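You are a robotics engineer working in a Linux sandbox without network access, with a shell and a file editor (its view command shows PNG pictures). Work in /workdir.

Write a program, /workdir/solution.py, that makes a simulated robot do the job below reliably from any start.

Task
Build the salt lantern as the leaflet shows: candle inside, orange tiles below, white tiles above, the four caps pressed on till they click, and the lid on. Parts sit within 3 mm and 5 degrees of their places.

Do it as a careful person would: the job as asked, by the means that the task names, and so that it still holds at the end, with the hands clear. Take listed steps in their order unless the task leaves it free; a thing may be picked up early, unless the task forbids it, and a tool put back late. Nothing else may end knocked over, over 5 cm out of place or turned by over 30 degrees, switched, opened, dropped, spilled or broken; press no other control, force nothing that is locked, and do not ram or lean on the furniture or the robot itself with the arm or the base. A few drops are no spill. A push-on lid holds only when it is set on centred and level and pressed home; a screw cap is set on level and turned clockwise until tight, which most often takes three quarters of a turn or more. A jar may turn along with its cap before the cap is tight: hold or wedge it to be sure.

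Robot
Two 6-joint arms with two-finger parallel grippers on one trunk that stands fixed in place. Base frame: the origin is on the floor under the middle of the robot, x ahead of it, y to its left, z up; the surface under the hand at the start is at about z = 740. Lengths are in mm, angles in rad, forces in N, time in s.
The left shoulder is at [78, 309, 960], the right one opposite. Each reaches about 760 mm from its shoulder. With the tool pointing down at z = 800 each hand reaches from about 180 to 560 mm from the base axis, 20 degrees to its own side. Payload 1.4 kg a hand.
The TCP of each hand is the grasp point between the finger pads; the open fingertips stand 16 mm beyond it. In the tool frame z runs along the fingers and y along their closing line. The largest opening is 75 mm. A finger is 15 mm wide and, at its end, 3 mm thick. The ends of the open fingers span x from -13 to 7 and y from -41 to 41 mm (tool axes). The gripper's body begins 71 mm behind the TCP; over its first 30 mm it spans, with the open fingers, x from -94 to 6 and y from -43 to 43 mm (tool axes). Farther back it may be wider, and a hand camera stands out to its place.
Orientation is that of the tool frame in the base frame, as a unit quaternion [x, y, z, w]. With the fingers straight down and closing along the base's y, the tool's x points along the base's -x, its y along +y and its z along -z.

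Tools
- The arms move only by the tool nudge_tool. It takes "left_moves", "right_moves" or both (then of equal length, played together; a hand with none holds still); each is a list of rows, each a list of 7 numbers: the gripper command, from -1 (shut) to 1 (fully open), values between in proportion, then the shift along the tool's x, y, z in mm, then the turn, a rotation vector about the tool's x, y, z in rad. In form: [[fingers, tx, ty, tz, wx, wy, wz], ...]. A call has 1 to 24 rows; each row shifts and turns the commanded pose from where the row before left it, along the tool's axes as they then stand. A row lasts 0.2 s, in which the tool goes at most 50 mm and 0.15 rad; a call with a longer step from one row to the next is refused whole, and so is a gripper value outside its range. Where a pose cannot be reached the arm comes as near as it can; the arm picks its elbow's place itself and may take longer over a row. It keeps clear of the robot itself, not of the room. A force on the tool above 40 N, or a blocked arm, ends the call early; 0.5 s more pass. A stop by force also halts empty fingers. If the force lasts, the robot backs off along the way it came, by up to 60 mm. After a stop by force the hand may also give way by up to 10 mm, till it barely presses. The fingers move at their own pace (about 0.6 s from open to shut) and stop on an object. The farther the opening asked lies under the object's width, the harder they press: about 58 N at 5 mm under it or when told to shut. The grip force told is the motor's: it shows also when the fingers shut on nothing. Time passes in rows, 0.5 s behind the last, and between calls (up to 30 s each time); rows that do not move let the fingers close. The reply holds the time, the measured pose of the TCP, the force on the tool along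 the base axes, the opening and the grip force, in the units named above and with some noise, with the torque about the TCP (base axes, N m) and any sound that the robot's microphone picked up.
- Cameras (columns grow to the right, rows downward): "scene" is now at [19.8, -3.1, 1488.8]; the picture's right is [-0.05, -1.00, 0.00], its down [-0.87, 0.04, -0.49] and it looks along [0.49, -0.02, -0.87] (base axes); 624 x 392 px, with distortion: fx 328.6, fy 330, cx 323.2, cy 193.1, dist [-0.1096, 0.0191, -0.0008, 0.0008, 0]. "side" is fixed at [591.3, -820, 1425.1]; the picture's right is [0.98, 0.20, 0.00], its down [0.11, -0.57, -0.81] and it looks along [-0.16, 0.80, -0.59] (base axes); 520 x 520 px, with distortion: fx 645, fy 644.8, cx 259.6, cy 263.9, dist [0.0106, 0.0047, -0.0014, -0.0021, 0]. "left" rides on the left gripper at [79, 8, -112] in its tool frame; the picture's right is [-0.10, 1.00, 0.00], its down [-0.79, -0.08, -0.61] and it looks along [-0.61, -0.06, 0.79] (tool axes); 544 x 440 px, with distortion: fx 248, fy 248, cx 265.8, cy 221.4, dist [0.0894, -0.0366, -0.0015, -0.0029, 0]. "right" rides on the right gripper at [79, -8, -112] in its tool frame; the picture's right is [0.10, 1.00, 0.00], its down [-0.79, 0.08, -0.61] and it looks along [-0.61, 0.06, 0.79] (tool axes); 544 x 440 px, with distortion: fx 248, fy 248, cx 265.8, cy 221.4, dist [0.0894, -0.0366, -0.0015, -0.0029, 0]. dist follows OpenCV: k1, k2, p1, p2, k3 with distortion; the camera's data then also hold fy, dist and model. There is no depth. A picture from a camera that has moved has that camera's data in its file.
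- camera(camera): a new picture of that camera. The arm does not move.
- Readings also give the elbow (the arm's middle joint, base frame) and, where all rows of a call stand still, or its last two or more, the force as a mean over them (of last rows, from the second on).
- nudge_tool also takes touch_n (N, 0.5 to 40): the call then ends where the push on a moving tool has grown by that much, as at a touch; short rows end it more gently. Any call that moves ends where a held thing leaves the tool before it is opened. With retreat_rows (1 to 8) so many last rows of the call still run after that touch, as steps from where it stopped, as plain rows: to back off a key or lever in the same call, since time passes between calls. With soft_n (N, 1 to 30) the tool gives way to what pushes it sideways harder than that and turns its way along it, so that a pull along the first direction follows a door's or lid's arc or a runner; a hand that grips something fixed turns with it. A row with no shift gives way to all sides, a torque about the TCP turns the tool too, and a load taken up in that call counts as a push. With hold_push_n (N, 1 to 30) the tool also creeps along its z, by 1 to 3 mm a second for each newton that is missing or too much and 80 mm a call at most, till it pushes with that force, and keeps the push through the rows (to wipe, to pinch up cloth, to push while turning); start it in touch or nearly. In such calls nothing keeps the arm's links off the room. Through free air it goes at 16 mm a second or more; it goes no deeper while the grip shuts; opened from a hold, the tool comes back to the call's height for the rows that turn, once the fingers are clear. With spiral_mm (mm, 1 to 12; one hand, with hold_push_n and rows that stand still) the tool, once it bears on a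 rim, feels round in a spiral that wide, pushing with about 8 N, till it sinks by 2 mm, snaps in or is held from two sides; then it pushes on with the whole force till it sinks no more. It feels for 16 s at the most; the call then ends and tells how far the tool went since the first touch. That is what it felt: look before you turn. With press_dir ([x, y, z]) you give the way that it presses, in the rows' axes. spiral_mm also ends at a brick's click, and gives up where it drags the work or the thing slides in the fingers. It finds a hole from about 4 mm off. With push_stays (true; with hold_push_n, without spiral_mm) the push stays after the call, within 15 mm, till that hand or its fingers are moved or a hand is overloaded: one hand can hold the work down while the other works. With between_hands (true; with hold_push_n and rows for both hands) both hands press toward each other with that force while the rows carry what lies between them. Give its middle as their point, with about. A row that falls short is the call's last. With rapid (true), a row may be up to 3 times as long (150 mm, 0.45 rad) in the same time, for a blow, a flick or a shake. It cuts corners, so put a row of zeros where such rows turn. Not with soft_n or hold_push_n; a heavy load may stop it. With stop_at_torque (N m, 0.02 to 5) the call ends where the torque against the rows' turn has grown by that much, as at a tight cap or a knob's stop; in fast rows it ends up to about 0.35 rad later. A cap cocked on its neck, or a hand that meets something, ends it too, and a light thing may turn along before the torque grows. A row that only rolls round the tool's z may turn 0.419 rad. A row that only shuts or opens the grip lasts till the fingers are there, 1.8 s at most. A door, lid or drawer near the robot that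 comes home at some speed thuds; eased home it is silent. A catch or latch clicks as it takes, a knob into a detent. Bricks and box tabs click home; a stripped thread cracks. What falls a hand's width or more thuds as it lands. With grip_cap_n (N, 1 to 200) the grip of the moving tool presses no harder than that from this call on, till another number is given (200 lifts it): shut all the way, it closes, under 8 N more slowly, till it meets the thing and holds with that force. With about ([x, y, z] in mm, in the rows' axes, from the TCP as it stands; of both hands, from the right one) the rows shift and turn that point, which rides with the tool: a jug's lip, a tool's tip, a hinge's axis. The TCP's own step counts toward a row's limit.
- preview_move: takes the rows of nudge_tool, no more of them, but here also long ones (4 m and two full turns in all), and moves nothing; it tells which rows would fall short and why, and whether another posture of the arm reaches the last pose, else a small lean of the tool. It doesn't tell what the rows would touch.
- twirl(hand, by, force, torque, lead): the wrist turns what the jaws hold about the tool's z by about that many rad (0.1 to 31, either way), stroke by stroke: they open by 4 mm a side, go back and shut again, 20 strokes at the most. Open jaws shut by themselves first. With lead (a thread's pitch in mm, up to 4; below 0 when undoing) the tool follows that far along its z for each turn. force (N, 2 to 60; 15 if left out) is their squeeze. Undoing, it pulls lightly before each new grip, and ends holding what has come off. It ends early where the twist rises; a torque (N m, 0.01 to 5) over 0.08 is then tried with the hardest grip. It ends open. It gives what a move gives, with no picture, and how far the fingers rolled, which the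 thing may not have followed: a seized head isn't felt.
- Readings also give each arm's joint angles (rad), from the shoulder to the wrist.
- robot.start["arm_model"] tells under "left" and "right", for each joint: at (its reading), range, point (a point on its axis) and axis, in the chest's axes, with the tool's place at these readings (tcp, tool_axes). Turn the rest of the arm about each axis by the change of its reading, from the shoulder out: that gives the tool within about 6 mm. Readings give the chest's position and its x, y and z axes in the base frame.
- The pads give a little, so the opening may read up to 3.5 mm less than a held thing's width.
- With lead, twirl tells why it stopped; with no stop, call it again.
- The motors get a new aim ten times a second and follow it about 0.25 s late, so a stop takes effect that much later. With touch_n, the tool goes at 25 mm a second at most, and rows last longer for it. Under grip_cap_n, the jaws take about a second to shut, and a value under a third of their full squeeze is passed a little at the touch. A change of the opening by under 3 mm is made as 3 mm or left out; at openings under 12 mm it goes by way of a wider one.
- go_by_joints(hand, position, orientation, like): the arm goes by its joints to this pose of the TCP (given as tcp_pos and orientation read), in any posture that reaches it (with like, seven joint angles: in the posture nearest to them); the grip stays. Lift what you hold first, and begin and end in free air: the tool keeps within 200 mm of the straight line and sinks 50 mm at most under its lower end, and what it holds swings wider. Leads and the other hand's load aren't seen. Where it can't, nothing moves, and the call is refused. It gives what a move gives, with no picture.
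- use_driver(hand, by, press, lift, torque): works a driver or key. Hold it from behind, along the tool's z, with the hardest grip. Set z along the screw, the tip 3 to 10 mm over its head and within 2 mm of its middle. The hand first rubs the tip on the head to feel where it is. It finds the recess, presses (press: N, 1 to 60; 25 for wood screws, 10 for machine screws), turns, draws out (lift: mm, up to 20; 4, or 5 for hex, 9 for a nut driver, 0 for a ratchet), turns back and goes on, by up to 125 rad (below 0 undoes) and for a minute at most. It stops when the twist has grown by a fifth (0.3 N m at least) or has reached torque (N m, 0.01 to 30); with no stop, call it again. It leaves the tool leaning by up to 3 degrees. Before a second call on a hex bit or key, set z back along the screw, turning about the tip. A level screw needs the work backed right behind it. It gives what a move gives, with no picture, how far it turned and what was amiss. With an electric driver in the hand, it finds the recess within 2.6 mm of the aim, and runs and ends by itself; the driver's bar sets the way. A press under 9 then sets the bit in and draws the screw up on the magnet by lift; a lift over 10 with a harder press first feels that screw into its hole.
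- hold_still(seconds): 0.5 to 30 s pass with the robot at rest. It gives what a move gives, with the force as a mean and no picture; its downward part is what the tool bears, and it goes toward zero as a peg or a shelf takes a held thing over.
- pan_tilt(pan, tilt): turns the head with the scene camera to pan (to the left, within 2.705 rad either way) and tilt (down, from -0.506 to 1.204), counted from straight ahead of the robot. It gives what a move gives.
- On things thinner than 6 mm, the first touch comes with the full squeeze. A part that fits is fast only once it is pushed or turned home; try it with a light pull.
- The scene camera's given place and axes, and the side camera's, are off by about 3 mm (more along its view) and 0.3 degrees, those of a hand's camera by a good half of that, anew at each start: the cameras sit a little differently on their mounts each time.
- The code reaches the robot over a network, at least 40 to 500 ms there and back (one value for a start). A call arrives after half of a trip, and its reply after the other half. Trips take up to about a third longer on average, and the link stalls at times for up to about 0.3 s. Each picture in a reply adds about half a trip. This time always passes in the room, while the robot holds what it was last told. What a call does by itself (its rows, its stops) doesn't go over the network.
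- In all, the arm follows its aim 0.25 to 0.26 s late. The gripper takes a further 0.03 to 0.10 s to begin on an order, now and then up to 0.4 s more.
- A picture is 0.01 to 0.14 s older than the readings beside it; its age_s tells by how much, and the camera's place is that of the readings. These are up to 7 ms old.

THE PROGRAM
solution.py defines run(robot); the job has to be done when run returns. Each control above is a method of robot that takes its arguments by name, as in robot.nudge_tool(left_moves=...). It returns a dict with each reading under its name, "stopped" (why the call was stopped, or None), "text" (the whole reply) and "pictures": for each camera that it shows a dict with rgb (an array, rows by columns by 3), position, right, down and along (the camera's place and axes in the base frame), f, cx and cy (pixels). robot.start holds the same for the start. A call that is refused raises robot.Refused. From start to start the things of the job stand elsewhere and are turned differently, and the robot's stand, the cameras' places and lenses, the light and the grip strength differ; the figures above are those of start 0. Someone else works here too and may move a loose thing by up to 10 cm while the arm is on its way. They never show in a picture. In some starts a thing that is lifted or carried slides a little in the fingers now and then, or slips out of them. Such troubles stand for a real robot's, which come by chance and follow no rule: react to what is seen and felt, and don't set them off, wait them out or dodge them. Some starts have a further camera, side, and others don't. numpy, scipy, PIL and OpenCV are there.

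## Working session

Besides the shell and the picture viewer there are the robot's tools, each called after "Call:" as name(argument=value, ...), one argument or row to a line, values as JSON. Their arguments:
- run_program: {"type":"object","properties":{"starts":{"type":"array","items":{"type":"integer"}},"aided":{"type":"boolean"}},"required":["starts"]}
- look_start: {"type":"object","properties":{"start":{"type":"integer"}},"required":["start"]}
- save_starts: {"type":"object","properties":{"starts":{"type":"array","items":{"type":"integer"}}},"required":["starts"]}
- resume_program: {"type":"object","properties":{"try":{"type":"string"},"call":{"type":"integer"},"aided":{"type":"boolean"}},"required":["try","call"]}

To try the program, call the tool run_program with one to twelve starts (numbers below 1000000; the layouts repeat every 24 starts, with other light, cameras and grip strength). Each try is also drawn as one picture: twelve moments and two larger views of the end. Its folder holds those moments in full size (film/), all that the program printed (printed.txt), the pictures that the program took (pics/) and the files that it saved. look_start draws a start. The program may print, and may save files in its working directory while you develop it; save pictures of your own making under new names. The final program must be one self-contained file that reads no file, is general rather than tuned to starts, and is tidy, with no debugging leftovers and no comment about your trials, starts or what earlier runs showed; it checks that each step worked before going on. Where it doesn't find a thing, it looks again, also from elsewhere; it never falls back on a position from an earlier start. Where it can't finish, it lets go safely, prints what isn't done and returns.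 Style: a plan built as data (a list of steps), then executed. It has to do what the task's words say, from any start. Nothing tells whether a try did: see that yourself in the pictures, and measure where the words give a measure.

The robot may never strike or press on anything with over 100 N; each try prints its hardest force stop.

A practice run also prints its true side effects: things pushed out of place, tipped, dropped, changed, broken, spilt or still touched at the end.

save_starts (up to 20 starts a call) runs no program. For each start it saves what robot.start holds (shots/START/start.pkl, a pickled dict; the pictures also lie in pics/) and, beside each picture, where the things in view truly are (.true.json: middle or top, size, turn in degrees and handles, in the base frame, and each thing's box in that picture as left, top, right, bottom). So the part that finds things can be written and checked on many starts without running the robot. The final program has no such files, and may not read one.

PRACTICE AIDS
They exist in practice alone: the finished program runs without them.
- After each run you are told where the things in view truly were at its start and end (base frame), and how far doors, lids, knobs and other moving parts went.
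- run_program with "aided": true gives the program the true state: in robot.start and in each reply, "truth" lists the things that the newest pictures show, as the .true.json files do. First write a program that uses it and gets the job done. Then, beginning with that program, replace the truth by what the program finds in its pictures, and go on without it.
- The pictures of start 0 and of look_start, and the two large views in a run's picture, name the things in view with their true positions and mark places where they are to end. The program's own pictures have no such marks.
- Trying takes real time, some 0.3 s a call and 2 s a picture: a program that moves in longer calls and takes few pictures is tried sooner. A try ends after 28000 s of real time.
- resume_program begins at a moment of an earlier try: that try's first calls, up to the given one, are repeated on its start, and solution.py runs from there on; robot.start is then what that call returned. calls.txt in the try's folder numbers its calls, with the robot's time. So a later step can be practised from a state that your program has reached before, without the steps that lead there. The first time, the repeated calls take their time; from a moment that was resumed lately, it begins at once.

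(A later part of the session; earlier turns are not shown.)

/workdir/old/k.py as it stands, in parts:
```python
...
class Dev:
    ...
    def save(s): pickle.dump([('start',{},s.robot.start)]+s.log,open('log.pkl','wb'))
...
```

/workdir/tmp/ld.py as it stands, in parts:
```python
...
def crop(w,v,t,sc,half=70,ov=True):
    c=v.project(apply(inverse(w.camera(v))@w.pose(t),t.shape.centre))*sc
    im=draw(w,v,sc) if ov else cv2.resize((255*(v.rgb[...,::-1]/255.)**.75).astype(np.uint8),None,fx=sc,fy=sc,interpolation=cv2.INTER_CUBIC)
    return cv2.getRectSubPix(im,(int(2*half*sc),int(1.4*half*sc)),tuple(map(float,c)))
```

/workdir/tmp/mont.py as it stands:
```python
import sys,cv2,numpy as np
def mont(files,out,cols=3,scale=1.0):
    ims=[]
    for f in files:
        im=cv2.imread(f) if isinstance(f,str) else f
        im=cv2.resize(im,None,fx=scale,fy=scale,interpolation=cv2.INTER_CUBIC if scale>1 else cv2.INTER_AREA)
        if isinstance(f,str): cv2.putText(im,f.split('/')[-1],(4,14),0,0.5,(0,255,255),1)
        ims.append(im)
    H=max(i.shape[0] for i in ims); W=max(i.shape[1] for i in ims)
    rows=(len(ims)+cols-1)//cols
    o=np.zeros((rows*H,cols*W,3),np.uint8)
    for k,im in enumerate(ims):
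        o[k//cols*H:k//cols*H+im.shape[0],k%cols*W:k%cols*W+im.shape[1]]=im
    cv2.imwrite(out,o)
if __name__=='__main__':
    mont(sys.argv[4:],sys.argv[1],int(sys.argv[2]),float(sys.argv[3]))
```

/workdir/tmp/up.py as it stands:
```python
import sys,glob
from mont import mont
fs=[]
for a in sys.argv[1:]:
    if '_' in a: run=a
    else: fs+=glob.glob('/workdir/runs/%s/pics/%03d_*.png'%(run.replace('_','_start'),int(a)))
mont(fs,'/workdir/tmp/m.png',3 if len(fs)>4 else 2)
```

```bash
cd /workdir && python3 -c "
from PIL import Image, ImageDraw
import glob
M=Image.new('RGB',(3*540,4*345))
for i,s in enumerate(range(224,236)):
    f=sorted(glob.glob(f'runs/033_start{s}/film/*'))[-1]
    im=Image.open(f).convert('RGB').crop((190,70,550,300)).resize((540,345),Image.LANCZOS)
    ImageDraw.Draw(im).text((4,4),str(s),fill=(255,255,0))
    M.paste(im,((i%3)*540,(i//3)*345))
M.save('tmp/ends_033.png')
"; for s in 224 225 227 228; do echo $s; ls runs/033_start$s/pics | grep png | grep -B3 -A3 scene | tail -n +9 | tr '\n' ' '; echo; done; cmp solution.py runs/033_start235/solution.py && echo same
```

```text
224

225
-- 645_right.png 656_right.png 659_right.png 665_scene.png 669_left.png 676_right.png 680_right.png 
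227
-- 537_right.png 539_right.png 542_right.png 553_scene.png 556_right.png 559_right.png 563_right.png 
228
-- 563_left.png 565_left.png 568_left.png 578_scene.png 581_left.png 584_left.png 590_right.png 
same
```

View /workdir/tmp/ends_033.png

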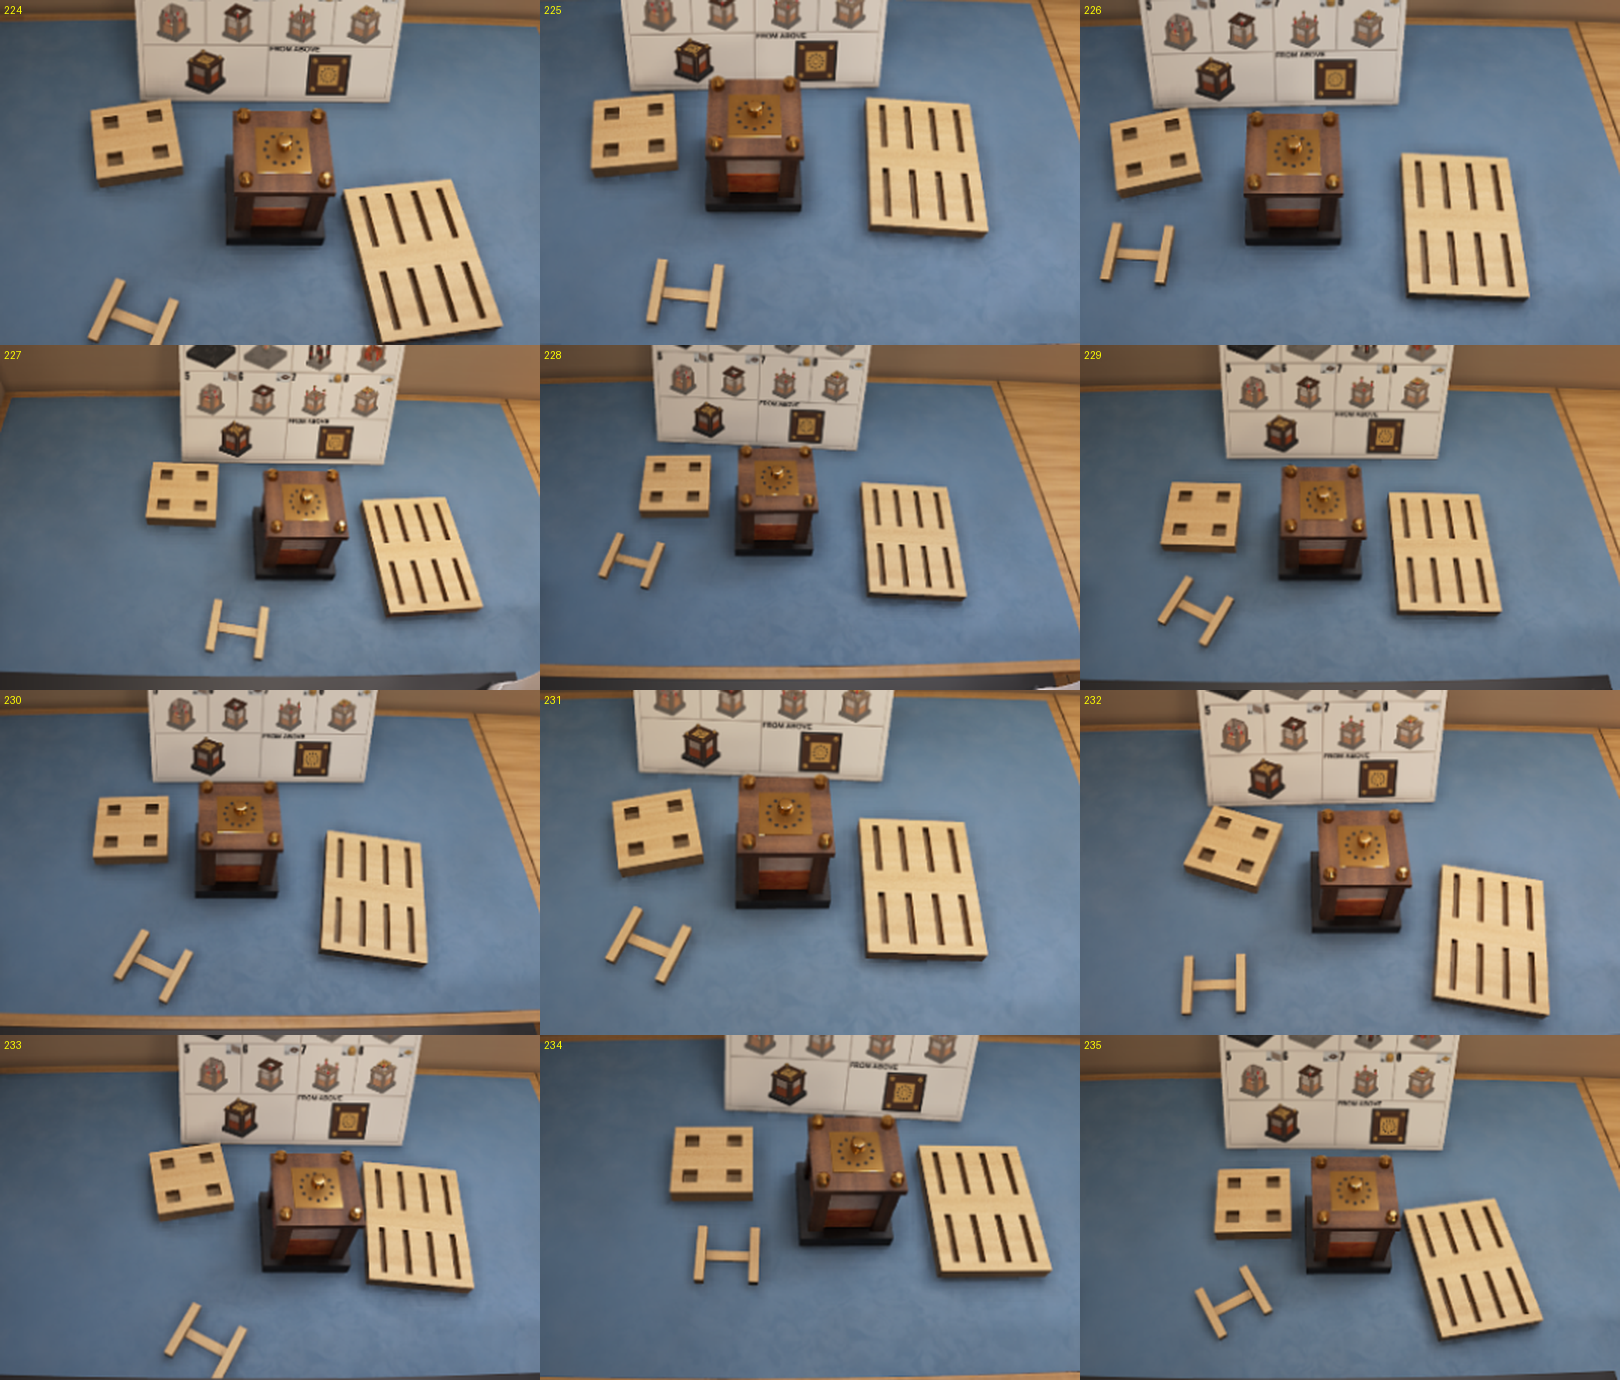

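```bash
cd /workdir/tmp && python3 up.py 033_227 542 553 556 033_228 568 578 581 && python3 -c "
from PIL import Image
im=Image.open('m.png'); im.resize((im.width*3//4,im.height*3//4),Image.LANCZOS).save('m227.png')"; cd ..; cmp solution.py tmp/solution_032.py && echo final unchanged
```

```text
final unchanged
```

View /workdir/tmp/m227.png

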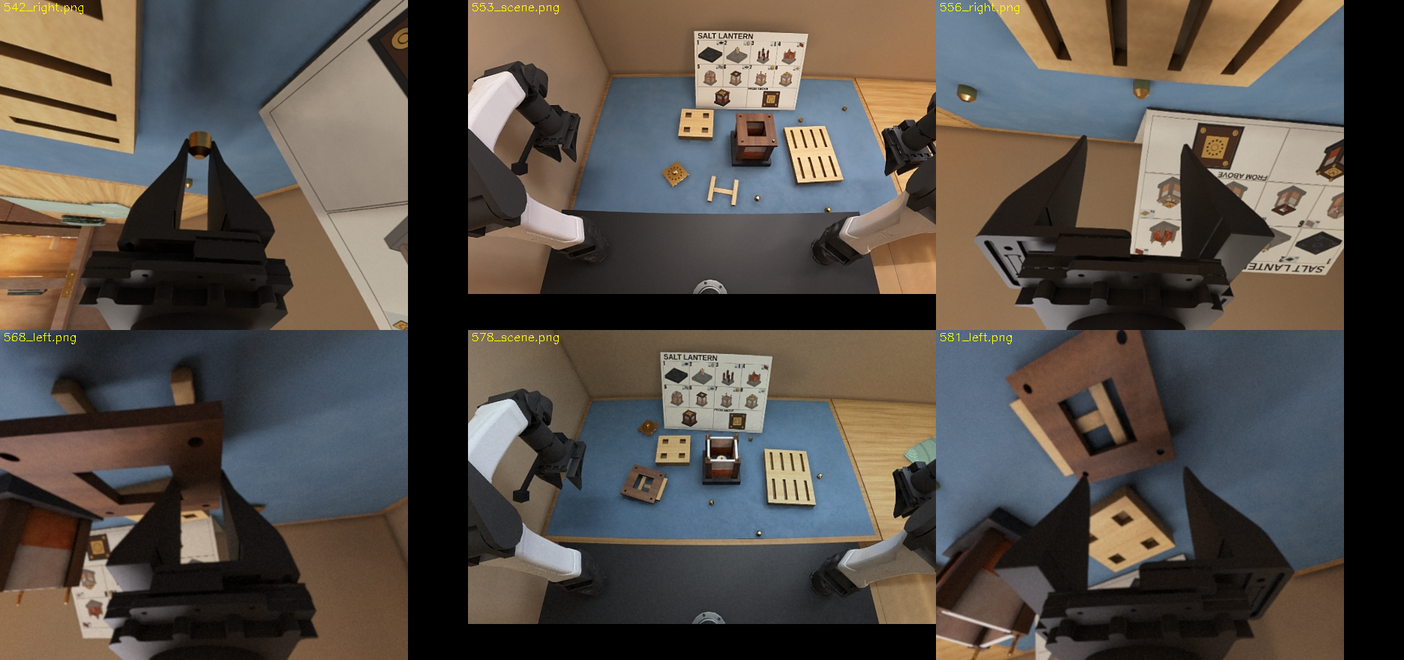

